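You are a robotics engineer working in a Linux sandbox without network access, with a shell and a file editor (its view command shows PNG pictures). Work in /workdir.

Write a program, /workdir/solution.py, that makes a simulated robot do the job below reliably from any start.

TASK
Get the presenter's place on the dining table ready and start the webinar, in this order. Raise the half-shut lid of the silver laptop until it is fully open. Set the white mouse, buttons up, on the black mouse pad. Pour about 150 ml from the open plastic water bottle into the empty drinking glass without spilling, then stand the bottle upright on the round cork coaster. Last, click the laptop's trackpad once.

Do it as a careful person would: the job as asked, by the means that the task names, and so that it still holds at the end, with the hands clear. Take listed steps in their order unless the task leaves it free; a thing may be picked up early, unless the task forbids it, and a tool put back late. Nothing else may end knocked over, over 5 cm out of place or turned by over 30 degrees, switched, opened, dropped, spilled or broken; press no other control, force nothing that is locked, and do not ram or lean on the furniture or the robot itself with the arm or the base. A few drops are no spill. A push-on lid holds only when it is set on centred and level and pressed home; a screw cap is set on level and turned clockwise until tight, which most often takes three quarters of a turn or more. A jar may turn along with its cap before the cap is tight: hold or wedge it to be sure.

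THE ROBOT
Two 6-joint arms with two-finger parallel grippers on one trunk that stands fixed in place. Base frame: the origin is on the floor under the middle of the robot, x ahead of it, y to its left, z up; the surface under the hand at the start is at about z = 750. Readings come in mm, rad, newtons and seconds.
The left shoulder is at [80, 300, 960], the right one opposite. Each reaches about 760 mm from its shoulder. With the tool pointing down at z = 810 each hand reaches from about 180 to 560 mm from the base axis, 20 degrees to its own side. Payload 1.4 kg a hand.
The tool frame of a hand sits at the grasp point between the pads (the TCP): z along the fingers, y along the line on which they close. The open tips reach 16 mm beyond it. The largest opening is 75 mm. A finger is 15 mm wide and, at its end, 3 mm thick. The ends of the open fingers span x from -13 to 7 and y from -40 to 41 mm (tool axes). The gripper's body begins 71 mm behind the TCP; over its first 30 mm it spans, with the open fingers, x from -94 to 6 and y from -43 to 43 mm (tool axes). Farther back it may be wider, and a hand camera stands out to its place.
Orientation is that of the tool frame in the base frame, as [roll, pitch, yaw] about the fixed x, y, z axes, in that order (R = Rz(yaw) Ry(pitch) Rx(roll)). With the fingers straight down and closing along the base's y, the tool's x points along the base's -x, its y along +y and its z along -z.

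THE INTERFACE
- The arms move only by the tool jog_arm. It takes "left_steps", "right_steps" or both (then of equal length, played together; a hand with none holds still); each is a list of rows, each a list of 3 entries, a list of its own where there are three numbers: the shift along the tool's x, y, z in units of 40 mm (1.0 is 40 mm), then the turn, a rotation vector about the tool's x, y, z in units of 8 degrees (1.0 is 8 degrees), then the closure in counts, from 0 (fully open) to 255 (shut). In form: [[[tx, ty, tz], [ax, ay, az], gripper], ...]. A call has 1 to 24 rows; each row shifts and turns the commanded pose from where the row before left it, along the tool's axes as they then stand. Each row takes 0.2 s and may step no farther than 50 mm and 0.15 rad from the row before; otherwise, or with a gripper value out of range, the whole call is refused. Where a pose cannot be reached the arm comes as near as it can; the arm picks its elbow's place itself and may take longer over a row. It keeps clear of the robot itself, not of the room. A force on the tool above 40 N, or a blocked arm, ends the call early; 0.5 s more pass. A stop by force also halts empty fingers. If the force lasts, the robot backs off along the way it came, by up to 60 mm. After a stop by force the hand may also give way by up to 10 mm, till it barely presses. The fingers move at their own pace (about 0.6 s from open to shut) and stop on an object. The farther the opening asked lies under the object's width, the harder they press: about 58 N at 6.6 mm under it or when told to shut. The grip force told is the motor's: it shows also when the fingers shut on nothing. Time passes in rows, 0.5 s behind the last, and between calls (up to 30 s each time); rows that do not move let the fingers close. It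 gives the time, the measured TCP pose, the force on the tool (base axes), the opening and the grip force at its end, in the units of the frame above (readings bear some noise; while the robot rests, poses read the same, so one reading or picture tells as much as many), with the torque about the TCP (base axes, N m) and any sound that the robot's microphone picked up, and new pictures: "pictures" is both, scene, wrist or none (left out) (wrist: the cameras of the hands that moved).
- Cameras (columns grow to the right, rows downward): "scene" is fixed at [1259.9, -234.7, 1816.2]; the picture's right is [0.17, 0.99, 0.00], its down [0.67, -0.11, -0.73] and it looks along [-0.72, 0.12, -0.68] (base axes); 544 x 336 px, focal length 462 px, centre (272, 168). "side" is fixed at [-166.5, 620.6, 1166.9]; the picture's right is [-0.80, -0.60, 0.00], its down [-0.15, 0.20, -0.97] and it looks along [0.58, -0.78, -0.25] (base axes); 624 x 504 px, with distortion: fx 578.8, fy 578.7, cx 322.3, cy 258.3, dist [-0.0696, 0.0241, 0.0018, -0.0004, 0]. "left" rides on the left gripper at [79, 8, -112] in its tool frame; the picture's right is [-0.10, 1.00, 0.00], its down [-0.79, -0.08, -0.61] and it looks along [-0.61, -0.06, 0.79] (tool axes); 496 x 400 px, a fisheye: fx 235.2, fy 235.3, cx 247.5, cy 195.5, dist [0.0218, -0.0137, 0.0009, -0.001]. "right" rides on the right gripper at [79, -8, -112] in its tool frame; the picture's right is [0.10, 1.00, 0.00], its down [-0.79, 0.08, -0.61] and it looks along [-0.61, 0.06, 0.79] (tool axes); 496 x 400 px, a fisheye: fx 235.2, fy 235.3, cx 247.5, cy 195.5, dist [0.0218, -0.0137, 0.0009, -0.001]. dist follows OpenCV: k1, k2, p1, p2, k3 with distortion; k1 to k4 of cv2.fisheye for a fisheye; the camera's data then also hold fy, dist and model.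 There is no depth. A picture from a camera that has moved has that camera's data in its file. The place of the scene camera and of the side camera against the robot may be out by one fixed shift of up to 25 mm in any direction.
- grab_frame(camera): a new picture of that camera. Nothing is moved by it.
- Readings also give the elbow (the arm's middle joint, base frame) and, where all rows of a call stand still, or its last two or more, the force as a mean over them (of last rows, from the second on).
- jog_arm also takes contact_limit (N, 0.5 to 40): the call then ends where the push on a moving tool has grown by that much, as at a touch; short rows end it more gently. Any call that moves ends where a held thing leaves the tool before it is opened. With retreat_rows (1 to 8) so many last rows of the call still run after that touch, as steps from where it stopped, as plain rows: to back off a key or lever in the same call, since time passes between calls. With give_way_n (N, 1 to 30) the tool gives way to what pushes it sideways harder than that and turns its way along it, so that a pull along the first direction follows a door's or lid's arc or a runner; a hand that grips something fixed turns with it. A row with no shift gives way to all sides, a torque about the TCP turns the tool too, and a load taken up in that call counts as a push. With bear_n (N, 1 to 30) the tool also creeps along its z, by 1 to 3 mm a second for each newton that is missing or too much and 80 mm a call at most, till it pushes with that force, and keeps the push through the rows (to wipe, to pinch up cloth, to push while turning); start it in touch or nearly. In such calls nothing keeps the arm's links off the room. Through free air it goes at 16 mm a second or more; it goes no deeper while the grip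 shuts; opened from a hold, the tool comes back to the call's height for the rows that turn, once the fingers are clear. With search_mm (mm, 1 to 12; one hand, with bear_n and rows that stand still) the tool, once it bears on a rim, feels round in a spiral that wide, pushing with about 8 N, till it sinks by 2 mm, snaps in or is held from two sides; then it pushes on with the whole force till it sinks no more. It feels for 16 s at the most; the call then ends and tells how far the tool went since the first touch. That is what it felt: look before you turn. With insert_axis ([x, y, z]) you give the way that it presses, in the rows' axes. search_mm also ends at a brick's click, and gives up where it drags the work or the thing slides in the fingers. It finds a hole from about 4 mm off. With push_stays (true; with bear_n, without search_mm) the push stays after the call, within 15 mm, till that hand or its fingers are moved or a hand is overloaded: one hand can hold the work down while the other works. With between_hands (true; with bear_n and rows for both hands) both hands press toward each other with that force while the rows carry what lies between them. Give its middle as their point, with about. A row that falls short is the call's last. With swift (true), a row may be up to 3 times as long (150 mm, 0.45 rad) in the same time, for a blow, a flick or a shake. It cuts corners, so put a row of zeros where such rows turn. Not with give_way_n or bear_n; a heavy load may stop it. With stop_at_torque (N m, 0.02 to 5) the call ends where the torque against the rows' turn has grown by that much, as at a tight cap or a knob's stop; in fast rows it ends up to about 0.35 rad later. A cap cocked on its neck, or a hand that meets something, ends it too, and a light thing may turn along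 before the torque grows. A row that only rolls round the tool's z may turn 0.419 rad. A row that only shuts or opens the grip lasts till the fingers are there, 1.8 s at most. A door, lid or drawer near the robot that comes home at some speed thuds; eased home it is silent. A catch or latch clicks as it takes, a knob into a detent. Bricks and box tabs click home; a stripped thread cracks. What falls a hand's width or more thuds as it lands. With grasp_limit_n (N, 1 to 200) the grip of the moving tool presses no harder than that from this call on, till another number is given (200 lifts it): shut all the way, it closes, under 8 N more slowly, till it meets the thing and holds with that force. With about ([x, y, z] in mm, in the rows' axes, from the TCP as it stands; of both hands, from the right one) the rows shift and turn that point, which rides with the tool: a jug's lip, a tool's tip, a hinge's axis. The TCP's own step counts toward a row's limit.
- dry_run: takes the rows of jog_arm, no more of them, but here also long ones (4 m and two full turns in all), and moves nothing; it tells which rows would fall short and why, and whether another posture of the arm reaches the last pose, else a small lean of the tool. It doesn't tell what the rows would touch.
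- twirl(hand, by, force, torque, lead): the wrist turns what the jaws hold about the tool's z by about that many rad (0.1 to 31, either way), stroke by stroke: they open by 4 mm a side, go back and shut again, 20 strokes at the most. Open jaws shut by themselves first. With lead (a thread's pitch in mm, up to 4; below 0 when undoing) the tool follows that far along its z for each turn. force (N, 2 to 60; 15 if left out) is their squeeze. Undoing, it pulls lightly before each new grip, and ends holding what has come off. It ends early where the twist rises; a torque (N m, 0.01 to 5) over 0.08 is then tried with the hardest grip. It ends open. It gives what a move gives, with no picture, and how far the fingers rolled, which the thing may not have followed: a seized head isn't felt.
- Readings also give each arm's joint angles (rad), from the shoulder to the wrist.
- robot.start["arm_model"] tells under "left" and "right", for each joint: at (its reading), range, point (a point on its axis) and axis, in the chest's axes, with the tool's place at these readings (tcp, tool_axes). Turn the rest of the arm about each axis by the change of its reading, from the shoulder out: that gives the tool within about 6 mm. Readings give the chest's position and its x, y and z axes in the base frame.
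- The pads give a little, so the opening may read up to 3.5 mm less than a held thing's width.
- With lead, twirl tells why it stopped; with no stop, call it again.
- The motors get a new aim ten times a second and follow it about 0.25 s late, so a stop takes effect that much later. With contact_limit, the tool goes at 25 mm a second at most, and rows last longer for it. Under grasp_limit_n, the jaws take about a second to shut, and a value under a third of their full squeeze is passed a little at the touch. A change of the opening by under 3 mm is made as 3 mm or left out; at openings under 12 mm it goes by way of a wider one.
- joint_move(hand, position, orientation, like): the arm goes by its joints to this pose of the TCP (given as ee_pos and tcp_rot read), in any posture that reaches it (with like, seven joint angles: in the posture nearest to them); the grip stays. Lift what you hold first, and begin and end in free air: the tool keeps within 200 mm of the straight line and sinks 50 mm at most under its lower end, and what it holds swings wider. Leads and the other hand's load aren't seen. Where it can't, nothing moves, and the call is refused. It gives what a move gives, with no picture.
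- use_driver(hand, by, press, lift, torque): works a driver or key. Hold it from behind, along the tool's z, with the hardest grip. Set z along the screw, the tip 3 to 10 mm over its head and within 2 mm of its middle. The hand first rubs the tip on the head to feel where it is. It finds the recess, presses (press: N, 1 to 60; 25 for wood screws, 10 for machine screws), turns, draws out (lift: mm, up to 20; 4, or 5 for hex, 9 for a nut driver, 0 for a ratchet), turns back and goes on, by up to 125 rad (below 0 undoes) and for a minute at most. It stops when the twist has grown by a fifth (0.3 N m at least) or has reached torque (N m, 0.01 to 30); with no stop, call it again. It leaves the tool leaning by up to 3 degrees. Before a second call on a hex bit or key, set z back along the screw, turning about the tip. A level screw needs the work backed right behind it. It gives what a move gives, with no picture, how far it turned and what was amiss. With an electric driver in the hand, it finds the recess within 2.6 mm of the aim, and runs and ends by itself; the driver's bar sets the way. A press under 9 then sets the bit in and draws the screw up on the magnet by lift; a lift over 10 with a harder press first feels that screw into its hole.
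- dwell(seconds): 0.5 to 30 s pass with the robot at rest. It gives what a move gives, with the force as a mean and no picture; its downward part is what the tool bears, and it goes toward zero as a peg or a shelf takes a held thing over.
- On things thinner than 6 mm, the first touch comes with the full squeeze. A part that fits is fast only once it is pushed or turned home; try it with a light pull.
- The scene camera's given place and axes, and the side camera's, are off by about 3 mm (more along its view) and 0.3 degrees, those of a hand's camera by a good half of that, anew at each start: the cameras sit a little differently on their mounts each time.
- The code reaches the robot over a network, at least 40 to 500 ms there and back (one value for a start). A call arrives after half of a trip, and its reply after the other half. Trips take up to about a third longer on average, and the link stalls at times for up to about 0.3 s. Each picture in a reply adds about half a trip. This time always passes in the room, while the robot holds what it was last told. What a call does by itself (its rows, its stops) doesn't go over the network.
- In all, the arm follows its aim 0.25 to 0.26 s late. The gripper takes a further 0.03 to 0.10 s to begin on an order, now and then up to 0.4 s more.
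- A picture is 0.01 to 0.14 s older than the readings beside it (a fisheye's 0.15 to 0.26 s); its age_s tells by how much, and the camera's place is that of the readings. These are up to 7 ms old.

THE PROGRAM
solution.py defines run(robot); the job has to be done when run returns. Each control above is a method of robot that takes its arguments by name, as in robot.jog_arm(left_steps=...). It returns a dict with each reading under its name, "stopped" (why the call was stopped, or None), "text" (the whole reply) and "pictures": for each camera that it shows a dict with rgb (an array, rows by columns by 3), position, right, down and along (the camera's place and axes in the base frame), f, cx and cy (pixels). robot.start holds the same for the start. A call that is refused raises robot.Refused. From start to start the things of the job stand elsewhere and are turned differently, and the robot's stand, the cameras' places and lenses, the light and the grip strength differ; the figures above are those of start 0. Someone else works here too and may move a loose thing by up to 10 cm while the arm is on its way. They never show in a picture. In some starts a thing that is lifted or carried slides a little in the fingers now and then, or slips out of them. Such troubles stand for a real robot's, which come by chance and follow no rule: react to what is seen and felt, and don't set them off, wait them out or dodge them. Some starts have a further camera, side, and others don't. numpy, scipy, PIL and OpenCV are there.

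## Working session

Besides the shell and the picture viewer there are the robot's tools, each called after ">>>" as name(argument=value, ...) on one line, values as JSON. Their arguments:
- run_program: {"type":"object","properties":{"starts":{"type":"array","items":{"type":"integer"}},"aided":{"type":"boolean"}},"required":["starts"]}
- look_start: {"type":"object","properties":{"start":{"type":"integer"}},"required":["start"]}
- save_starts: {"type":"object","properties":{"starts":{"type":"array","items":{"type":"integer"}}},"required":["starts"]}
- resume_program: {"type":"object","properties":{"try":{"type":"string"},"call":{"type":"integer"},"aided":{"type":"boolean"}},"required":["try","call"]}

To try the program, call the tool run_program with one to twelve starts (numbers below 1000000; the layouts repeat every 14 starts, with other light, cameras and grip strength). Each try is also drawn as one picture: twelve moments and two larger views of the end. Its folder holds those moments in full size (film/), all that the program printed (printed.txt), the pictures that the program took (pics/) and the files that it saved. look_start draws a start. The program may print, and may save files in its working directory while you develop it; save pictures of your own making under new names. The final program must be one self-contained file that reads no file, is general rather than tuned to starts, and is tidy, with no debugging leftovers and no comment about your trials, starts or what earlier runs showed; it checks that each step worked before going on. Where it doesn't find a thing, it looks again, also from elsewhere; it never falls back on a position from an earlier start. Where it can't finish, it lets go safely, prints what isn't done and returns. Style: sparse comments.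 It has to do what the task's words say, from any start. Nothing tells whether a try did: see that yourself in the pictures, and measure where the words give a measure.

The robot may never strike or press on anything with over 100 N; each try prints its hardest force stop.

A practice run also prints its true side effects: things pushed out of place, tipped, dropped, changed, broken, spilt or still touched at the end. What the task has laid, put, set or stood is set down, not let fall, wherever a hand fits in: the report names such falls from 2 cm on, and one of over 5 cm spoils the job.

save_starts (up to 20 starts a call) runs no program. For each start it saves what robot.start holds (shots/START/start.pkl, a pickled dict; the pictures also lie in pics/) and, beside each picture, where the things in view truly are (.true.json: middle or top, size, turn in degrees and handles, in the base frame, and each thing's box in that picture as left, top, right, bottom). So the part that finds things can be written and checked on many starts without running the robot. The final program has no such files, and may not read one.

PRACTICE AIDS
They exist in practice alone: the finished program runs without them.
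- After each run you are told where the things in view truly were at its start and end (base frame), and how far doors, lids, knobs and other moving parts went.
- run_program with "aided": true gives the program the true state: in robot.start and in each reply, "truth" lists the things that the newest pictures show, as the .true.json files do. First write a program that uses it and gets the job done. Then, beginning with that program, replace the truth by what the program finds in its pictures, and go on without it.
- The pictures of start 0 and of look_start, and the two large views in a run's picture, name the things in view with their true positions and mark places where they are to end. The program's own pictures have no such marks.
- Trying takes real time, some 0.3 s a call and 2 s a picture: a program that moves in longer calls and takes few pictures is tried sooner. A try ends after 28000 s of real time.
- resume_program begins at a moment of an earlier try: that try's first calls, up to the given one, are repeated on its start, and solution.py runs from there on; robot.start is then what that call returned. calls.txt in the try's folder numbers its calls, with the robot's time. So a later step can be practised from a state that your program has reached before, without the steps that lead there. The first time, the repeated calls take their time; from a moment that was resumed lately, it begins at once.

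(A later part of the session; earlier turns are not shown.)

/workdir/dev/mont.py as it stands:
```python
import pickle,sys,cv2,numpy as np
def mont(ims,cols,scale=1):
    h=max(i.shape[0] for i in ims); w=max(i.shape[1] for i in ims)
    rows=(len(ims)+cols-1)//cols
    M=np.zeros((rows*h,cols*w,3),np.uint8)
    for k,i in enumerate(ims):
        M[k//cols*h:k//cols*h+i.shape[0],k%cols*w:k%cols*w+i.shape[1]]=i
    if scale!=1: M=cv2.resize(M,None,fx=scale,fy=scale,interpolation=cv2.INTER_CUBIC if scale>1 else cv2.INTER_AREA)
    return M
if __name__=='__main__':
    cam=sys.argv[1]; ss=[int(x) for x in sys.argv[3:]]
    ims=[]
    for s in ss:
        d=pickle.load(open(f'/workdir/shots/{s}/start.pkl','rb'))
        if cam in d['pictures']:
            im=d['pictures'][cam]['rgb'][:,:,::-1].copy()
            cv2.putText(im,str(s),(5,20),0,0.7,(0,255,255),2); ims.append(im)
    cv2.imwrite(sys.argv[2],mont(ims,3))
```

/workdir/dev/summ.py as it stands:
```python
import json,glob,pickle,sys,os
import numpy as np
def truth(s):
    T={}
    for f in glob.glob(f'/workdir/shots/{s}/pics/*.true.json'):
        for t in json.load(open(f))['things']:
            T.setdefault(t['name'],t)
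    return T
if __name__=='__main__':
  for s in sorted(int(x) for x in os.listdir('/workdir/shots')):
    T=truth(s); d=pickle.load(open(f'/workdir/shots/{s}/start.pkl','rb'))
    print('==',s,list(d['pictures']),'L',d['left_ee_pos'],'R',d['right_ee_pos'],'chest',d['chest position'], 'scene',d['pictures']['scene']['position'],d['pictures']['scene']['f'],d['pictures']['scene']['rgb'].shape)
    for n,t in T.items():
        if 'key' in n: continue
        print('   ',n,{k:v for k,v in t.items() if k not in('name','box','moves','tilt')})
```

```bash
cd /workdir; cat src/plan.py; cat exp/common.py; cat dev/build.sh dev/logwrap.py; cat dev/replay.py; cat dev/see0.py
```

```text
def bottle_grip(pitch, height, depth):
    """The bottle's foot and axis in tool axes."""
    axis = tool_axes(0, pitch).T @ UP
    return np.array([0, 0, -depth]) - height * axis, axis


def bottle_pose(grip, foot, heading):
    """The tool's pose that stands the held bottle upright on foot."""
    R = rot(2, heading) @ frame(UP, [1.0, 0, 0]) @ frame(grip[1], UP).T
    return foot - R @ grip[0], R


def pour_poses(grip, glass, toward, spin, tilts):
    """The tool's poses that hold the lip over the glass while the bottle leans by tilts."""
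    tilts = np.atleast_1d(tilts)
    ahead = rot(2, toward)[:, 0]
    lean = rot(2, toward) @ rot(1, tilts) @ rot(2, -toward)
    back = np.interp(tilts, np.radians([0, 30, 55]), [85, 45, 12])
    height = np.maximum(np.interp(tilts, np.radians([30, 60, 85]), [55, 30, 24]) + GLASS_TOP,
                        28 + BOTTLE_TOP * np.cos(tilts) + 21 * np.sin(tilts))
    lip = np.r_[glass[:2], TABLE] - back[:, None] * ahead + height[:, None] * UP
    p, R = bottle_pose(grip, -BOTTLE_TOP * UP - LIP_R * ahead, toward + spin)
    return lip + lean @ p, lean @ R


def rate(world, hand, poses, **options):
    """How comfortably a run of poses fits: by the clearance in mm and the distance to the joints' limits."""
    Q, margin = ik(hand, *poses)
    if margin.min() < 0.04 or (len(Q) > 1 and np.abs(np.diff(Q, axis=0)).max() > 0.6):
        return -100.0
    room = world.clearance(hand, Q, **options).min()
    return min(room, 25, 120 * margin.min()) + 0.05 * min(room, 60) + 5 * min(margin.min(), 0.5)


def approach_poses(pose, lift):
    p, R = pose
    way = 85 * unit(-R[:, 2] + lift * UP) if lift < 2 else 120 * UP - 15 * R[:, 2]
    return p + np.linspace(1, 0, 6)[:, None] * way, np.repeat(R[None], 6, 0)


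def rank_stands(world, hand, grip, foot, skip):
    """Headings and ways of approach for an open hand round a bottle that stands at foot, best first."""
    out = foot - arm_base(hand)
    found = []
    for turn, lift in itertools.product(np.radians(np.arange(-100, 101, 10)), (0, 0.6, 2)):
        heading = np.arctan2(out[1], out[0]) + turn
        poses = approach_poses(bottle_pose(grip, foot, heading), lift)
        found.append((rate(world, hand, poses, skip=skip, gap=75, held=np.zeros((0, 4))) - abs(turn) - 1.5 * lift, heading, lift))
    return sorted(found, reverse=True)


def rank_pours(world, hand, grip):
    tilts = np.radians(np.arange(0, 111, 10))
    found = []
    for toward, side, skew in itertools.product(np.radians(np.arange(0, 360, 15)), (-1, 1), np.radians([-60, -45, -30, -15, 0, 15, 30])):
        spin = side * (np.pi / 2 + skew)
        poses = pour_poses(grip, world.glass, toward, spin, tilts)
        score = rate(world, hand, poses, skip=("bottle",), gap=62, held=bottle_balls(grip), slack={"glass": 12})
        found.append((score - 8 * abs(skew), toward, spin))
    return sorted(found, reverse=True)

np.set_printoptions(precision=2,suppress=True,linewidth=200)
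SURVEY=np.array([[0,-0.25,1.75,1.3,0,0],[0.45,-0.2,1.7,1.35,-0.25,-0.5],[0.75,0.2,1.25,1.35,-0.2,0.7],[0.1,0.25,1.25,1.35,0.3,-0.9],[-0.15,0.1,1.45,1.25,0.2,0.6]])
def mirror(h,q): return np.array(q)*[SIDE[h],1,1,1,SIDE[h],SIDE[h]]
def do_survey(g):
    V=[g.wrap(n,p) for n,p in g.robot.start['pictures'].items()]
    for h in SIDE:
        g.anchor(h); p,R=g.pose(h); g.glide(h,straight(h,(p,R),(p+[-15,0,100],tool_axes(0,1.45)))[0])
        for q in SURVEY:
            g.glide(h,[g.joints(h),mirror(h,q)]); V.append(g.snap(h))
        g.glide(h,[g.joints(h),mirror(h,[-0.3,-0.5,1.95,1.2,0,0])])
    V.append(g.snap('scene'))
    g.cal.survey(V); print([v.matched for v in V])
    return V
def known(robot):
    T={}
    for _,_,r in robot.log:
        tr=r.get('truth') or []
        for t in (tr if isinstance(tr,list) else tr.get('things',[])): T[t['name']]=t
    return T
def from_truth(W):
    T=known(W.rig.robot);t=T['laptop lid']
    W.laptop=Laptop(t['pivot'][0],t['pivot'][1],np.arctan2(t['axis'][1],t['axis'][0]),np.radians(t['now']))
    c=lambda n:np.r_[T[n]['centre'][:2],750.]
    W.bottle,W.glass,W.coaster,W.pad=c('water bottle'),c('drinking glass'),c('cork coaster'),c('mouse pad')
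    W.mouse=np.r_[c('computer mouse'),np.radians(T['computer mouse']['yaw']+90)]
    L=W.laptop;W.clutter=[(L.hinge+311*L.along-84*L.front,120,1150)]
    return T
def mark(g,*a): len(g.robot.log)>len(getattr(g.robot,"old",[])) and print(len(g.robot.log)-1,*a)
#!/bin/bash
# usage: build.sh [exp file]   (no argument: logged build; "final": plain build)
cd /workdir; : > solution.py; first=1
for f in $(cat src/ORDER); do [ -f src/$f.py ] || continue; [ $first = 1 ] || printf '\n\n' >> solution.py; first=0; cat src/$f.py >> solution.py; done
if [ "$1" != final ]; then [ -n "$1" ] && cat $1 >> solution.py; cat dev/logwrap.py >> solution.py; fi
python3 -m py_compile solution.py && wc -l solution.py


import pickle as _pickle, traceback as _tb
class _Log:
    def __init__(self, robot):
        self._r=robot; self.start=robot.start; self.Refused=robot.Refused; self.notes=[]; self.old=[]
        if 'REPLAY' in globals():
            self.old=_pickle.load(open(f'/workdir/runs/{REPLAY[0]}/log.pkl','rb'))[:REPLAY[1]+1]; self.start=self.old[0][2]
        self.log=[('start',None,self.start)]
    def __getattr__(self,name):
        f=getattr(self._r,name)
        def call(**k):
            if len(self.log)<len(self.old):
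                assert self.old[len(self.log)][0]==name,(len(self.log),name)
                self.log.append(self.old[len(self.log)]); return self.log[-1][2]
            r=f(**k); self.log.append((name,k,r)); return r
        return call
_run=run
def run(robot):
    L=_Log(robot)
    try: _run(L)
    except Exception: print(_tb.format_exc()[-900:])
    finally:
        _pickle.dump(L.log,open('log.pkl','wb')); _pickle.dump(L.notes,open('notes.pkl','wb'))
# replays a run offline through the current solution.py; usage: exec then replay(run)
exec(open('/workdir/dev/lib.py').read())
class Replay:
    class Refused(Exception): pass
    def __init__(s,run):
        s.old=pickle.load(open(f'/workdir/runs/{run}/log.pkl','rb'));s.start=s.old[0][2];s.log=[s.old[0]];s.notes=[]
    def __getattr__(s,name):
        def call(**k):
            s.log.append(s.old[len(s.log)]);assert s.log[-1][0]==name,(len(s.log),name);return s.log[-1][2]
        return call
def aims(run):
    log=pickle.load(open(f'/workdir/runs/{run}/log.pkl','rb'));r=log[0][2];out=[]
    told=lambda r,h:(np.array(r[h+'_ee_pos']),Rotation.from_euler('xyz',r[h+'_tcp_rot']).as_matrix())
    A={h:told(r,h) for h in SIDE}
    for n,(name,k,r) in enumerate(log):
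        if name=='joint_move': A[k['hand']]=(np.array(k['position']),Rotation.from_euler('xyz',k['orientation']).as_matrix())
        if name!='jog_arm':continue
        for h in SIDE:
            if h+'_steps' in k:
                p,R=A[h]
                for t,w,_ in k[h+'_steps']: p=p+R@np.array(t)*40;R=R@expm(np.array(w)*np.radians(8))
                A[h]=(p,R) if not r['stopped'] else told(r,h)
                out.append((n,h,(p,R),told(r,h),r,k))
    return out
def tr(r): return {t['name']:t for t in (r.get('truth') or [])}
def homes(V): return {v.hand:v.q for v in V[:4] if v.hand}
def calibrated(run,nsurvey=15):
    V=load_views(run);cal=Calibration(homes(V));cal.survey(V[:nsurvey] if V[3].name=='side' else V[:nsurvey-1]);n=nsurvey if V[3].name=='side' else nsurvey-1
    for v in V[n:]: cal.register(v)
    return V,cal
RUNS=sorted([os.path.basename(p) for p in glob.glob('/workdir/runs/00[89]_start*')],key=lambda r:int(r.split('start')[1]))
def cached(run):
    f=f'/workdir/cache/{run}.pkl'
    if not os.path.exists(f):
        V,cal=calibrated(run)
        try: notes=dict((c,n) for n,c in pickle.load(open(f'/workdir/runs/{run}/notes.pkl','rb')))
        except Exception: notes={}
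        T={}
        for v in V:
            v.note=notes.get(v.call);T=dict(T,**{t['name']:t for t in v.truth or []});v.T=T;v.reading={k:x for k,x in v.reading.items() if k not in('pictures','truth')}
        pickle.dump(([dict(v.__dict__,grey=None) for v in V],cal.x,cal.grain,cal.known),open(f,'wb'))
    D,x,grain,known=pickle.load(open(f,'rb'));V=[]
    for d in D:
        v=View.__new__(View);v.__dict__.update(d);v.grey=v.rgb.astype(np.float32).mean(-1);V.append(v)
    cal=Calibration(homes(V));cal.x[:]=x;cal.grain,cal.known=grain,known
    return V,cal
def upright(v,c,size=(150,170),px=0.5,gamma=0.7):
    c=np.array(c,float);d=unit(c-v.pos);r=unit(np.cross(d,UP));u=np.cross(r,d)
    a,b=np.meshgrid(np.arange(-size[0]/2,size[0]/2,px),np.arange(size[1]/2,-size[1]/2,-px))
    uv=v.project(c+a[...,None]*r+b[...,None]*u).astype(np.float32)
    return cv2.remap(bgr(v,1,gamma),uv,None,cv2.INTER_CUBIC)
def label(im,s): cv2.putText(im,str(s),(3,14),0,0.45,(0,255,255),1);return im
exec(open('/workdir/dev/replay.py').read())
def edge_map(view,blur):
    cache=view.__dict__.setdefault('edges',{})
    if blur not in cache:
        image=cv2.GaussianBlur(np.log(view.rgb.astype(np.float32)+25),(0,0),0.6)
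        gx,gy=cv2.Scharr(image,-1,1,0),cv2.Scharr(image,-1,0,1)
        xx,yy,xy=(gx*gx).sum(-1),(gy*gy).sum(-1),(gx*gy).sum(-1)
        free=cv2.erode(view.free,np.ones((5,5),np.uint8),borderValue=0)
        energy=xx+yy
        scale=2*cv2.GaussianBlur(energy,(0,0),2+blur)+2*np.median(energy[free>0])
        t=cv2.GaussianBlur(np.dstack([yy-xx,-2*xy]),(0,0),blur)
        cache[blur]=np.dstack([t*(free/scale)[...,None],free]).astype(np.float32)
    return cache[blur]
def contour(view,P,T,blur):
    uv=view.project(P);d=unit(view.project(P+T)-uv);e=lookup(edge_map(view,blur),uv)
    return e[...,0]*(d[...,0]**2-d[...,1]**2)+e[...,1]*2*d[...,0]*d[...,1],e[...,2]
def ring(view,c,z,r,a0=-np.pi,a1=np.pi,n=32):
    to=view.pos-c;a=np.arctan2(to[...,1],to[...,0])[...,None]+a0+(np.arange(n)+.5)/n*(a1-a0)
    u=np.stack([np.cos(a),np.sin(a),0*a],-1)
    return c[...,None,:]+np.asarray(z)[...,None,None]*UP+np.asarray(r)[...,None,None]*u,np.cross(UP,u)
def sides(view,c,z,r,slope=0.):
    to=view.pos-c;dist=np.hypot(to[...,0],to[...,1])[...,None];az=np.arctan2(to[...,1],to[...,0])[...,None]
    half=np.arccos(np.clip((r+slope*(to[...,2:]-z))/dist,-1,1));P=[];T=[]
    for s in(-1,1):
        a=az+s*half;u=np.stack([np.cos(a),np.sin(a),0*a],-1);P.append(c[...,None,:]+z[...,None]*UP+r[...,None]*u);T.append(UP+np.asarray(slope)[...,None]*u)
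    return np.concatenate(P,-2),np.concatenate(T,-2)
def cat(*parts): return [np.concatenate(p,-2) for p in zip(*parts)]
def glass_c(v,c): z=np.linspace(8,104,10);return cat(ring(v,c,110,35),sides(v,c,z,28+z*7.5/110,7.5/110))
def bottle_c(v,c): z=np.linspace(12,125,12);return cat(ring(v,c,66,31.5,-1.3,1.3,12),ring(v,c,120,31.5,-1.3,1.3,12),sides(v,c,z,0*z+31.5))
def coaster_c(v,c): return cat(ring(v,c,6,50,1.57,4.71,16),ring(v,c,2,50,-1.57,1.57,16))
def total(views,f,c,blur):
    return sum(contour(v,*f(v,c),blur)[0].mean(-1) for v in views)
def best(views,f,c0,half,step,blur):
    g=np.arange(-half,half+.01,step);C=np.stack(np.meshgrid(g,g,0,indexing='ij'),-1).reshape(-1,3)+c0
    s=total(views,f,C,blur);return C[s.argmax()],s.max()
def usable(V,name):
    c=V[-1].T[name]['centre'];return [v for v in V if name in v.T and np.allclose(v.T[name]['centre'],c,atol=1.5)]
```

```bash
cd /workdir; cat dev/lib.py dev/lay.py dev/show.py; python3 dev/lay.py; cat exp/e4.py exp/e5.py exp/e6.py exp/e7.py; ls runs cache
```

```text
import sys,pickle,json,glob,os,time
for f in open('/workdir/src/ORDER').read().split():
    if os.path.exists(f'/workdir/src/{f}.py'): exec(compile(open(f'/workdir/src/{f}.py').read(),f'/workdir/src/{f}.py','exec'))
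np.set_printoptions(precision=3,suppress=True,linewidth=200)
sys.path.insert(0,'/workdir/dev')
from summ import truth
from mont import mont
def load(s): return pickle.load(open(f'/workdir/shots/{s}/start.pkl','rb'))
def draw(im,v,P,col=(0,255,0),sc=1,closed=False,dots=False):
    uv=(v.project(P)+0.5)*sc-0.5
    if dots:
        for p in uv.reshape(-1,2): cv2.circle(im,tuple(int(x) for x in np.round(p)),1,col,-1)
    else: cv2.polylines(im,[np.round(uv*16).astype(np.int32)],closed,col,1,cv2.LINE_AA,4)
def circ(c,r,z,n=48):
    a=np.linspace(0,2*np.pi,n); return np.stack([c[0]+r*np.cos(a),c[1]+r*np.sin(a),np.full(n,z)],-1)
def draw_truth(im,v,T,sc=1):
    if 'cork coaster' in T: draw(im,v,circ(T['cork coaster']['centre'],50,756),sc=sc)
    if 'water bottle' in T:
        c=T['water bottle']['centre']
        for r,z in((32,755),(14,963)): draw(im,v,circ(c,r,z),sc=sc)
    if 'drinking glass' in T:
        c=T['drinking glass']['centre']
        for r,z in((28,750),(35.5,860)): draw(im,v,circ(c,r,z),sc=sc)
    if 'computer mouse' in T:
        t=T['computer mouse'];R=rot(2,np.radians(t['yaw']));draw(im,v,np.array([[-29,-51,0],[29,-51,0],[29,51,0],[-29,51,0]])@R.T+t['centre'],sc=sc,closed=True)
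    if 'laptop lid' in T:
        t=T['laptop lid'];a=unit(t['axis']);n=np.cross(UP,a);an=np.radians(t['now']);e=n*np.cos(an)+UP*np.sin(an);p=np.array(t['pivot'])
        def rect(e,p):
            c=[p-176*a,p+176*a,p+176*a+243*e,p-176*a+243*e,p-176*a]
            return np.concatenate([np.linspace(c[i],c[i+1],20) for i in range(4)])
        draw(im,v,rect(e,p),sc=sc);draw(im,v,rect(n,p+[0,0,3]),sc=sc)
def load_views(run):
    log=pickle.load(open(f'/workdir/runs/{run}/log.pkl','rb'));V=[];last=None
    for n,(name,k,r) in enumerate(log):
        if 'left_joint angles' in r: last=r
        for c,p in r.get('pictures',{}).items():
            if c in SIDE:
                v=View(p,c,from_reading(c,last[c+'_joint angles']),0.45 if last[c+'_grasp_force']>5 and c=='right' and last[c+'_finger_gap']>40 else 0.,last[c+'_finger_gap'])
            else: v=View(p)
            v.name=c;v.truth=r.get('truth');v.reading=last;v.call=n
            V.append(v)
    return V
def bgr(v,sc=1,gamma=1):
    im=v.rgb[:,:,::-1].copy()
    if gamma!=1: im=(255*(im/255.)**gamma).astype(np.uint8)
    return cv2.resize(im,None,fx=sc,fy=sc,interpolation=cv2.INTER_CUBIC) if sc!=1 else im
class FakeRobot:
    def __init__(s,n): s.start=load(n)
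def laptop_from(t):
    return Laptop(t['pivot'][0],t['pivot'][1],np.arctan2(t['axis'][1],t['axis'][0]),np.radians(t['now']))
def fake_world(s,after=True):
    g=Rig(FakeRobot(s));W=World(g);T=truth(s)
    W.laptop=laptop_from(T['laptop lid']);c=lambda n:np.r_[T[n]['centre'][:2],750.]
    W.bottle,W.glass,W.coaster,W.pad=c('water bottle'),c('drinking glass'),c('cork coaster'),c('mouse pad')
    W.mouse=np.r_[c('computer mouse'),np.radians(T['computer mouse']['yaw']+90)]
    L=W.laptop;c=L.hinge+311*L.along-84*L.front;W.clutter=[(c,120,1150)]
    if after: W.laptop=Laptop(*L.state[:3],LID_OPEN);W.mouse[:2]=W.pad[:2]
    for h in SIDE:
        q=np.array([-0.3*SIDE[h],-0.5,1.95,1.2,0,0]);p,R=fk(h,q);g.read=dict(g.read);g.read[h+'_joint angles']=to_reading(h,q);g.read[h+'_ee_pos']=p;g.read[h+'_tcp_rot']=Rotation.from_matrix(R).as_euler('xyz')
    return W
exec(open('/workdir/dev/lib.py').read())
for s in range(14):
    T=truth(s);c=lambda n:tuple(int(v) for v in T[n]['centre'][:2]) if n in T else None
    print(s,'hinge',T['laptop lid']['pivot'][:2],'mouse',c('computer mouse'),T['computer mouse']['yaw'],'pad',c('mouse pad'),'bot',c('water bottle'),'gl',c('drinking glass'),'co',c('cork coaster'),'cap',c('lid'),'side' in load(s)['pictures'])
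# usage: show.py run out cols scale calls...
exec(open('/workdir/dev/lib.py').read())
run,out,cols,sc=sys.argv[1],sys.argv[2],int(sys.argv[3]),float(sys.argv[4]);calls=[int(x) for x in sys.argv[5:]]
V=load_views(run)
if not calls: print([(v.call,v.name[0]) for v in V]);sys.exit()
ims=[]
for c in calls:
    for v in V:
        if v.call==c:
            im=bgr(v,1,0.75);cv2.putText(im,f'{v.call}{v.name[0]}',(5,20),0,0.6,(0,255,255),2);ims.append(im)
cv2.imwrite(f'/workdir/view/{out}.png',mont(ims,cols,sc))
0 hinge [560.0, -4.0] mouse (275, -55) -47.0 pad (324, 152) bot (566, -298) gl (282, -175) co (371, -409) cap (550, -450) True
1 hinge [646.0, 216.0] mouse (474, -14) 156.0 pad (370, 160) bot (735, 30) gl (614, -158) co (758, -232) cap None True
2 hinge [510.0, 96.0] mouse (240, 8) 126.0 pad (274, 252) bot (451, -99) gl (242, -152) co (348, -339) cap (500, -350) True
3 hinge [560.0, 46.0] mouse (271, -9) 160.0 pad (324, 202) bot (470, -98) gl (464, -214) co (412, -329) cap (550, -400) True
4 hinge [610.0, 46.0] mouse (326, -26) -59.0 pad (374, 202) bot (532, -190) gl (340, -179) co (349, -312) cap None True
5 hinge [610.0, 46.0] mouse (334, -76) 81.0 pad (374, 202) bot (526, -135) gl (353, -187) co (422, -397) cap (600, -400) True
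6 hinge [560.0, -4.0] mouse (275, -92) 54.0 pad (324, 152) bot (556, -306) gl (425, -151) co (310, -366) cap (550, -450) True
7 hinge [610.0, 96.0] mouse (383, 31) 98.0 pad (374, 252) bot (586, -198) gl (465, -70) co (379, -219) cap (600, -350) True
8 hinge [560.0, 46.0] mouse (268, 0) 167.0 pad (324, 202) bot (574, -183) gl (406, -123) co (384, -264) cap None True
9 hinge [660.0, 46.0] mouse (427, -6) -104.0 pad (424, 202) bot (599, -141) gl (402, -96) co (550, -287) cap (650, -400) True
10 hinge [560.0, 96.0] mouse (303, 6) 23.0 pad (324, 252) bot (543, -84) gl (306, -156) co (447, -231) cap (550, -350) True
11 hinge [560.0, -4.0] mouse (288, -90) -53.0 pad (324, 152) bot (569, -214) gl (399, -211) co (418, -393) cap (550, -450) True
12 hinge [610.0, 46.0] mouse (351, -46) -114.0 pad (374, 202) bot (543, -122) gl (319, -156) co (561, -316) cap (600, -400) True
13 hinge [610.0, 96.0] mouse (347, 22) -86.0 pad (374, 252) bot (556, -56) gl (355, -73) co (334, -254) cap None True
def run(robot):
    g=Rig(robot); do_survey(g); W=World(g); T=from_truth(W)
    print(T['water bottle'],T['drinking glass'])
    h,o='right','left'
    for name,c,top in(('glass',W.glass,110),('bottle',W.bottle,213)):
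        pts=np.array([c,c+[0,0,top/2],c+[0,0,top]])
        W.visit(h,W.vantages(h,pts,200 if name=='glass' else 260,0.3,seen=(name,))); v=g.look(h); mark(g,name,v.matched)
    grip=bottle_grip(np.radians(18),105,14)
    sc,heading,lift=rank_stands(W,h,grip,W.bottle,('bottle',))[0]
    P,R=approach_poses(bottle_pose(grip,W.bottle,heading),lift);Q=ik(h,P,R)[0]
    W.travel(h,Q[0]); g.settle(h,P[0],R[0]); v=g.look(h); mark(g,'pre',sc,heading,lift,v.matched,np.degrees(v.slack))
    g.glide(h,[g.joints(h)]+list(Q[1:4]),60,keep_trim=True); g.settle(h,P[3],R[3]); g.look(h)
    g.glide(h,[g.joints(h)]+list(Q[4:]),40,keep_trim=True); print(g.settle(h,P[-1],R[-1])); g.look(h)
    print('gap',g.fingers(h,0,grasp_limit_n=35),g.read['right_grasp_force']); g.jog(h,[],3); print(g.gap(h),g.read['right_grasp_force'],g.read['right_contact_force']); g.look(h)
    print(known(robot)['water bottle'])
    g.load[h]=0.4; p,R=g.pose(h)
    g.glide(h,straight(h,(p,R),(p+[0,0,60],R))[0],50); v=g.look(h); mark(g,'lifted',g.pose(h)[0]-p,g.read['right_contact_force'],v.matched,np.degrees(v.slack))
    print(known(robot)['water bottle'])
    W.held[h]=bottle_balls(grip); W.bottle=None
    sc,toward,spin=rank_pours(W,h,grip)[0]; print(sc,np.degrees([toward,spin]))
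    Q=ik(h,*pour_poses(grip,W.glass,toward,spin,np.radians(np.arange(0,111,10))))[0]
    c=W.glass;pts=np.array([c,c+[0,0,55],c+[0,0,110],c+[0,0,150]])
    V=W.vantages(o,pts,210,0.3,seen=('glass',),extra=[W.other_arm(o,Q)]); print(len(V),W.visit(o,V)); v=g.look(o); mark(g,'obs',v.matched,v.pos-c)
    g.glide(h,[g.joints(h),Q[0]],100,0.4); g.look(o); g.look(h)
    for t0,t1 in((0,30),(30,50),(50,55),(55,60)):
        g.glide(h,[g.joints(h)]+list(ik(h,*pour_poses(grip,W.glass,toward,spin,np.radians(np.linspace(t0,t1,5)[1:])))[0]),100,0.3); g.look(o); v=g.look(h)
        mark(g,t1,known(robot)['water bottle'],g.read['right_contact_force'],v.matched,np.degrees(v.slack))
    print(g.read['text'][:1500])
def run(robot):
    g=Rig(robot); do_survey(g); W=World(g); T=from_truth(W)
    print(T['water bottle'],T['drinking glass'])
    h,o='right','left'
    for name,c,top in(('glass',W.glass,110),('bottle',W.bottle,213)):
        pts=np.array([c,c+[0,0,top/2],c+[0,0,top]])
        W.visit(h,W.vantages(h,pts,200 if name=='glass' else 260,0.3,seen=(name,))); v=g.look(h); mark(g,name,v.matched)
    grip=bottle_grip(np.radians(18),105,14)
    sc,heading,lift=rank_stands(W,h,grip,W.bottle,('bottle',))[0]
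    P,R=approach_poses(bottle_pose(grip,W.bottle,heading),lift);Q=ik(h,P,R)[0]
    W.travel(h,Q[0]); g.settle(h,P[0],R[0]); v=g.look(h); mark(g,'pre',sc,heading,lift,v.matched,np.degrees(v.slack))
    g.glide(h,[g.joints(h)]+list(Q[1:4]),60,keep_trim=True); g.settle(h,P[3],R[3]); g.look(h)
    g.glide(h,[g.joints(h)]+list(Q[4:]),40,keep_trim=True); print(g.settle(h,P[-1],R[-1])); g.look(h)
    print('gap',g.fingers(h,0,grasp_limit_n=35),g.read['right_grasp_force']); g.jog(h,[],3); print(g.gap(h),g.read['right_grasp_force'],g.read['right_contact_force']); g.look(h)
    print(known(robot)['water bottle'])
    g.load[h]=0.4; p,R=g.pose(h)
    g.glide(h,straight(h,(p,R),(p+[0,0,60],R))[0],50); v=g.look(h); mark(g,'lifted',g.pose(h)[0]-p,g.read['right_contact_force'],v.matched,np.degrees(v.slack))
    print(known(robot)['water bottle'])
    W.held[h]=bottle_balls(grip); W.bottle=None
    sc,toward,spin=rank_pours(W,h,grip)[0]; print(sc,np.degrees([toward,spin]))
    Q=ik(h,*pour_poses(grip,W.glass,toward,spin,np.radians(np.arange(0,111,10))))[0]
    c=W.glass;pts=np.array([c,c+[0,0,55],c+[0,0,110],c+[0,0,150]])
    V=W.vantages(o,pts,210,0.3,seen=('glass',),extra=[W.other_arm(o,Q)]); print(len(V),W.visit(o,V)); v=g.look(o); mark(g,'obs',v.matched,v.pos-c)
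    g.glide(h,[g.joints(h),Q[0]],100,0.4); g.look(o); g.look(h)
    for t0,t1 in((0,30),(30,50),(50,55),(55,60)):
        g.glide(h,[g.joints(h)]+list(ik(h,*pour_poses(grip,W.glass,toward,spin,np.radians(np.linspace(t0,t1,5)[1:])))[0]),100,0.3); g.look(o); v=g.look(h)
        mark(g,t1,known(robot)['water bottle'],g.read['right_contact_force'],v.matched,np.degrees(v.slack))

    gl=W.glass+[8,-3,0]
    for t in range(60,100,2):
        P,R=pour_poses(grip,gl,toward,spin,np.radians(t));g.glide(h,[g.joints(h),ik(h,P[0],R[0])[0]],60,0.15,keep_trim=True)
        e=g.settle(h,P[0],R[0],2.5,2); r=robot.dwell(seconds=1.0);g.look(o)
        T=known(robot);mark(g,t,round(e,1),T['water bottle']['tilt'],r['time_s'],r['right_mean force'],r['right_wrist_torque'],[l for l in r['text'].split('\n') if 'ound' in l or 'icro' in l],{k:v for k,v in T['drinking glass'].items() if k not in('name','centre','size','yaw','tilt','foot_top_z')})
        if t==86: break
REPLAY=('005_start4',64)
def run(robot):
    g=Rig(robot); do_survey(g); W=World(g); T=from_truth(W)
    print(T['water bottle'],T['drinking glass'])
    h,o='right','left'
    for name,c,top in(('glass',W.glass,110),('bottle',W.bottle,213)):
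        pts=np.array([c,c+[0,0,top/2],c+[0,0,top]])
        W.visit(h,W.vantages(h,pts,200 if name=='glass' else 260,0.3,seen=(name,))); v=g.look(h); mark(g,name,v.matched)
    grip=bottle_grip(np.radians(18),105,14)
    sc,heading,lift=rank_stands(W,h,grip,W.bottle,('bottle',))[0]
    P,R=approach_poses(bottle_pose(grip,W.bottle,heading),lift);Q=ik(h,P,R)[0]
    W.travel(h,Q[0]); g.settle(h,P[0],R[0]); v=g.look(h); mark(g,'pre',sc,heading,lift,v.matched,np.degrees(v.slack))
    g.glide(h,[g.joints(h)]+list(Q[1:4]),60,keep_trim=True); g.settle(h,P[3],R[3]); g.look(h)
    g.glide(h,[g.joints(h)]+list(Q[4:]),40,keep_trim=True); print(g.settle(h,P[-1],R[-1])); g.look(h)
    print('gap',g.fingers(h,0,grasp_limit_n=35),g.read['right_grasp_force']); g.jog(h,[],3); print(g.gap(h),g.read['right_grasp_force'],g.read['right_contact_force']); g.look(h)
    print(known(robot)['water bottle'])
    g.load[h]=0.4; p,R=g.pose(h)
    g.glide(h,straight(h,(p,R),(p+[0,0,60],R))[0],50); v=g.look(h); mark(g,'lifted',g.pose(h)[0]-p,g.read['right_contact_force'],v.matched,np.degrees(v.slack))
    print(known(robot)['water bottle'])
    W.held[h]=bottle_balls(grip); W.bottle=None
    sc,toward,spin=rank_pours(W,h,grip)[0]; print(sc,np.degrees([toward,spin]))
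    Q=ik(h,*pour_poses(grip,W.glass,toward,spin,np.radians(np.arange(0,111,10))))[0]
    c=W.glass;pts=np.array([c,c+[0,0,55],c+[0,0,110],c+[0,0,150]])
    V=W.vantages(o,pts,210,0.3,seen=('glass',),extra=[W.other_arm(o,Q)]); print(len(V),W.visit(o,V)); v=g.look(o); mark(g,'obs',v.matched,v.pos-c)
    g.glide(h,[g.joints(h),Q[0]],100,0.4); g.look(o); g.look(h)
    for t0,t1 in((0,30),(30,50),(50,55),(55,60)):
        g.glide(h,[g.joints(h)]+list(ik(h,*pour_poses(grip,W.glass,toward,spin,np.radians(np.linspace(t0,t1,5)[1:])))[0]),100,0.3); g.look(o); v=g.look(h)
        mark(g,t1,known(robot)['water bottle'],g.read['right_contact_force'],v.matched,np.degrees(v.slack))

    gl=W.glass+[8,-3,0]
    for t in range(60,100,2):
        P,R=pour_poses(grip,gl,toward,spin,np.radians(t));g.glide(h,[g.joints(h),ik(h,P[0],R[0])[0]],60,0.15,keep_trim=True)
        e=g.settle(h,P[0],R[0],2.5,2); r=robot.dwell(seconds=1.0);g.look(o)
        T=known(robot);mark(g,t,round(e,1),T['water bottle']['tilt'],r['time_s'],r['right_mean force'],r['right_wrist_torque'],[l for l in r['text'].split('\n') if 'ound' in l or 'icro' in l],{k:v for k,v in T['drinking glass'].items() if k not in('name','centre','size','yaw','tilt','foot_top_z')})
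        if t==92: break
    for k in range(3): r=robot.dwell(seconds=2.0);g.look(o)
    g.glide(h,[g.joints(h)]+list(ik(h,*pour_poses(grip,gl,toward,spin,np.radians(np.linspace(92,60,5)[1:])))[0]),100,0.3,keep_trim=True); g.look(o)
    g.glide(h,[g.joints(h)]+list(ik(h,*pour_poses(grip,gl,toward,spin,np.radians(np.linspace(60,0,5)[1:])))[0]),100,0.3,keep_trim=True); g.look(o)
    for dist,el,az in((200,0.3,None),(200,0.6,None),(200,0.9,None),(200,0.5,(0.6,0.3)),(300,0.1,None)):
        W.visit(o,W.vantages(o,pts[:3],dist,el,az,seen=('glass',))); v=g.look(o); mark(g,v.pos-gl,v.matched)
    g.look('scene');g.look('side')
REPLAY=('006_start4',113)
def run(robot):
    g=Rig(robot); do_survey(g); W=World(g); T=from_truth(W); out=[]
    park=lambda h:W.travel(h,mirror(h,[-0.3,-0.5,1.95,1.2,0,0]))
    def see(h,name,c,top,dist,el,turn):
        pts=np.array([c,c+[0,0,top/2],c+[0,0,top]]);t=arm_base(h)-c
        ok=W.visit(h,W.vantages(h,pts,dist,el,(np.arctan2(t[1],t[0])+turn,0.25),seen=(name,)))
        if ok: v=g.look(h); robot.notes.append((name,len(robot.log)-1)); out.append(v.matched)
        else: out.append(None)
    see('right','glass',W.glass,110,210,0.9,0.0); see('right','glass',W.glass,110,210,0.55,0.9)
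    see('right','bottle',W.bottle,213,280,0.45,0.4); see('right','bottle',W.bottle,213,280,0.45,-0.6)
    see('right','coaster',W.coaster,6,230,1.1,0.0); park('right')
    see('left','glass',W.glass,110,210,0.5,0.0); see('left','mouse',W.mouse[:3],27,200,1.1,0.0); see('left','pad',W.pad,5,280,1.1,0.0)
    L=W.laptop; see('left','lid',L.hinge-150*L.along+100*L.front,120,300,0.5,0.0)
    print(out)
cache:
008_start14.pkl
008_start15.pkl
008_start16.pkl
008_start17.pkl
008_start19.pkl
008_start20.pkl
008_start21.pkl
009_start18.pkl
009_start22.pkl
009_start23.pkl
009_start24.pkl
009_start25.pkl
009_start26.pkl
009_start27.pkl
fit0.pkl

runs:
002_start0
003_start3
003_start6
004_start9
005_start4
006_start4
007_start4
008_start14
008_start15
008_start16
008_start17
008_start19
008_start20
008_start21
009_start18
009_start22
009_start23
009_start24
009_start25
009_start26
009_start27
```

View /workdir/start0/pics/000_scene.png

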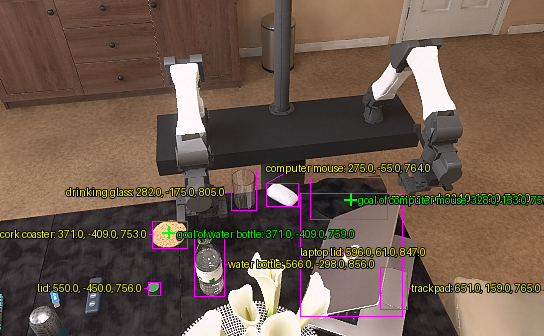

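```bash
cd /workdir; python3 - <<'E'
exec(open('/workdir/dev/lib.py').read())
T=truth(0)
for k,v in T.items(): print(v)
E
```

```text
{'name': 'laptop lid', 'centre': [596.0, 61.0, 847.0], 'handles': [[640.0, 139.0, 935.0]], 'moves': 'turns', 'axis': [0.87, -0.49, 0.0], 'pivot': [560.0, -4.0, 763.0], 'now': 44.8, 'shut_open': [0.0, 105.0], 'box': [81, 242, 232, 399]}
{'name': 'computer mouse', 'centre': [275.0, -55.0, 764.0], 'size': [58.0, 102.0, 27.0], 'yaw': -47.0, 'tilt': 0, 'foot_top_z': [750.0, 777.0], 'box': [362, 376, 378, 387]}
{'name': 'mouse pad', 'centre': [324.0, 152.0, 762.0], 'size': [209.0, 247.0, 24.0], 'yaw': 0.0, 'tilt': 0, 'foot_top_z': [750.0, 774.0], 'box': [121, 405, 266, 493]}
{'name': 'water bottle', 'centre': [566.0, -298.0, 856.0], 'size': [64.0, 64.0, 213.0], 'yaw': -83.0, 'tilt': 0, 'foot_top_z': [750.0, 963.0], 'box': [286, 212, 317, 305]}
{'name': 'drinking glass', 'centre': [282.0, -175.0, 805.0], 'size': [72.0, 70.0, 110.0], 'yaw': 102.0, 'tilt': 0, 'foot_top_z': [750.0, 860.0], 'box': [369, 298, 414, 375]}
{'name': 'cork coaster', 'centre': [371.0, -409.0, 753.0], 'size': [100.0, 100.0, 6.0], 'yaw': -109.0, 'tilt': 0, 'foot_top_z': [750.0, 756.0], 'box': [412, 308, 434, 327]}
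{'name': 'trackpad', 'centre': [651.0, 159.0, 765.0], 'handles': [[651.0, 159.0, 766.0]], 'moves': 'slides', 'axis': [0.0, 0.0, -1.0], 'now': -0.0, 'shut_open': [0.0, 1.0], 'box': [54, 355, 109, 391]}
{'name': 'right arrow key', 'centre': [506.0, 165.0, 764.0], 'handles': [[506.0, 165.0, 766.0]], 'moves': 'slides', 'axis': [0.0, 0.0, -1.0], 'now': -0.0, 'shut_open': [0.0, 2.0], 'box': [127, 396, 139, 403]}
{'name': 'down arrow key', 'centre': [523.0, 155.0, 764.0], 'handles': [[523.0, 155.0, 766.0]], 'moves': 'slides', 'axis': [0.0, 0.0, -1.0], 'now': -0.0, 'shut_open': [0.0, 2.0], 'box': [125, 390, 138, 397]}
{'name': 'right shift key', 'centre': [507.0, 142.0, 764.0], 'handles': [[507.0, 142.0, 766.0]], 'moves': 'slides', 'axis': [0.0, 0.0, -1.0], 'now': -0.0, 'shut_open': [0.0, 2.0], 'box': [138, 385, 154, 401]}
{'name': 'enter key', 'centre': [493.0, 128.0, 764.0], 'handles': [[493.0, 128.0, 766.0]], 'moves': 'slides', 'axis': [0.0, 0.0, -1.0], 'now': -0.0, 'shut_open': [0.0, 2.0], 'box': [153, 386, 167, 398]}
{'name': 'backslash key', 'centre': [478.0, 115.0, 764.0], 'handles': [[478.0, 115.0, 766.0]], 'moves': 'slides', 'axis': [0.0, 0.0, -1.0], 'now': -0.0, 'shut_open': [0.0, 2.0], 'box': [167, 388, 180, 396]}
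{'name': 'up arrow key', 'centre': [539.0, 146.0, 764.0], 'handles': [[539.0, 146.0, 766.0]], 'moves': 'slides', 'axis': [0.0, 0.0, -1.0], 'now': -0.0, 'shut_open': [0.0, 2.0], 'box': [124, 384, 136, 391]}
{'name': 'lid', 'centre': [550.0, -450.0, 756.0], 'size': [32.0, 32.0, 13.0], 'yaw': 0.0, 'tilt': 0, 'foot_top_z': [750.0, 763.0], 'box': [342, 290, 356, 298]}
{'name': 'right bracket key', 'centre': [495.0, 105.0, 764.0], 'handles': [[495.0, 105.0, 766.0]], 'moves': 'slides', 'axis': [0.0, 0.0, -1.0], 'now': -0.0, 'shut_open': [0.0, 2.0], 'box': [165, 382, 178, 390]}
{'name': 'delete key', 'centre': [473.0, 95.0, 764.0], 'handles': [[473.0, 95.0, 766.0]], 'moves': 'slides', 'axis': [0.0, 0.0, -1.0], 'now': -0.0, 'shut_open': [0.0, 2.0], 'box': [179, 383, 193, 393]}
```

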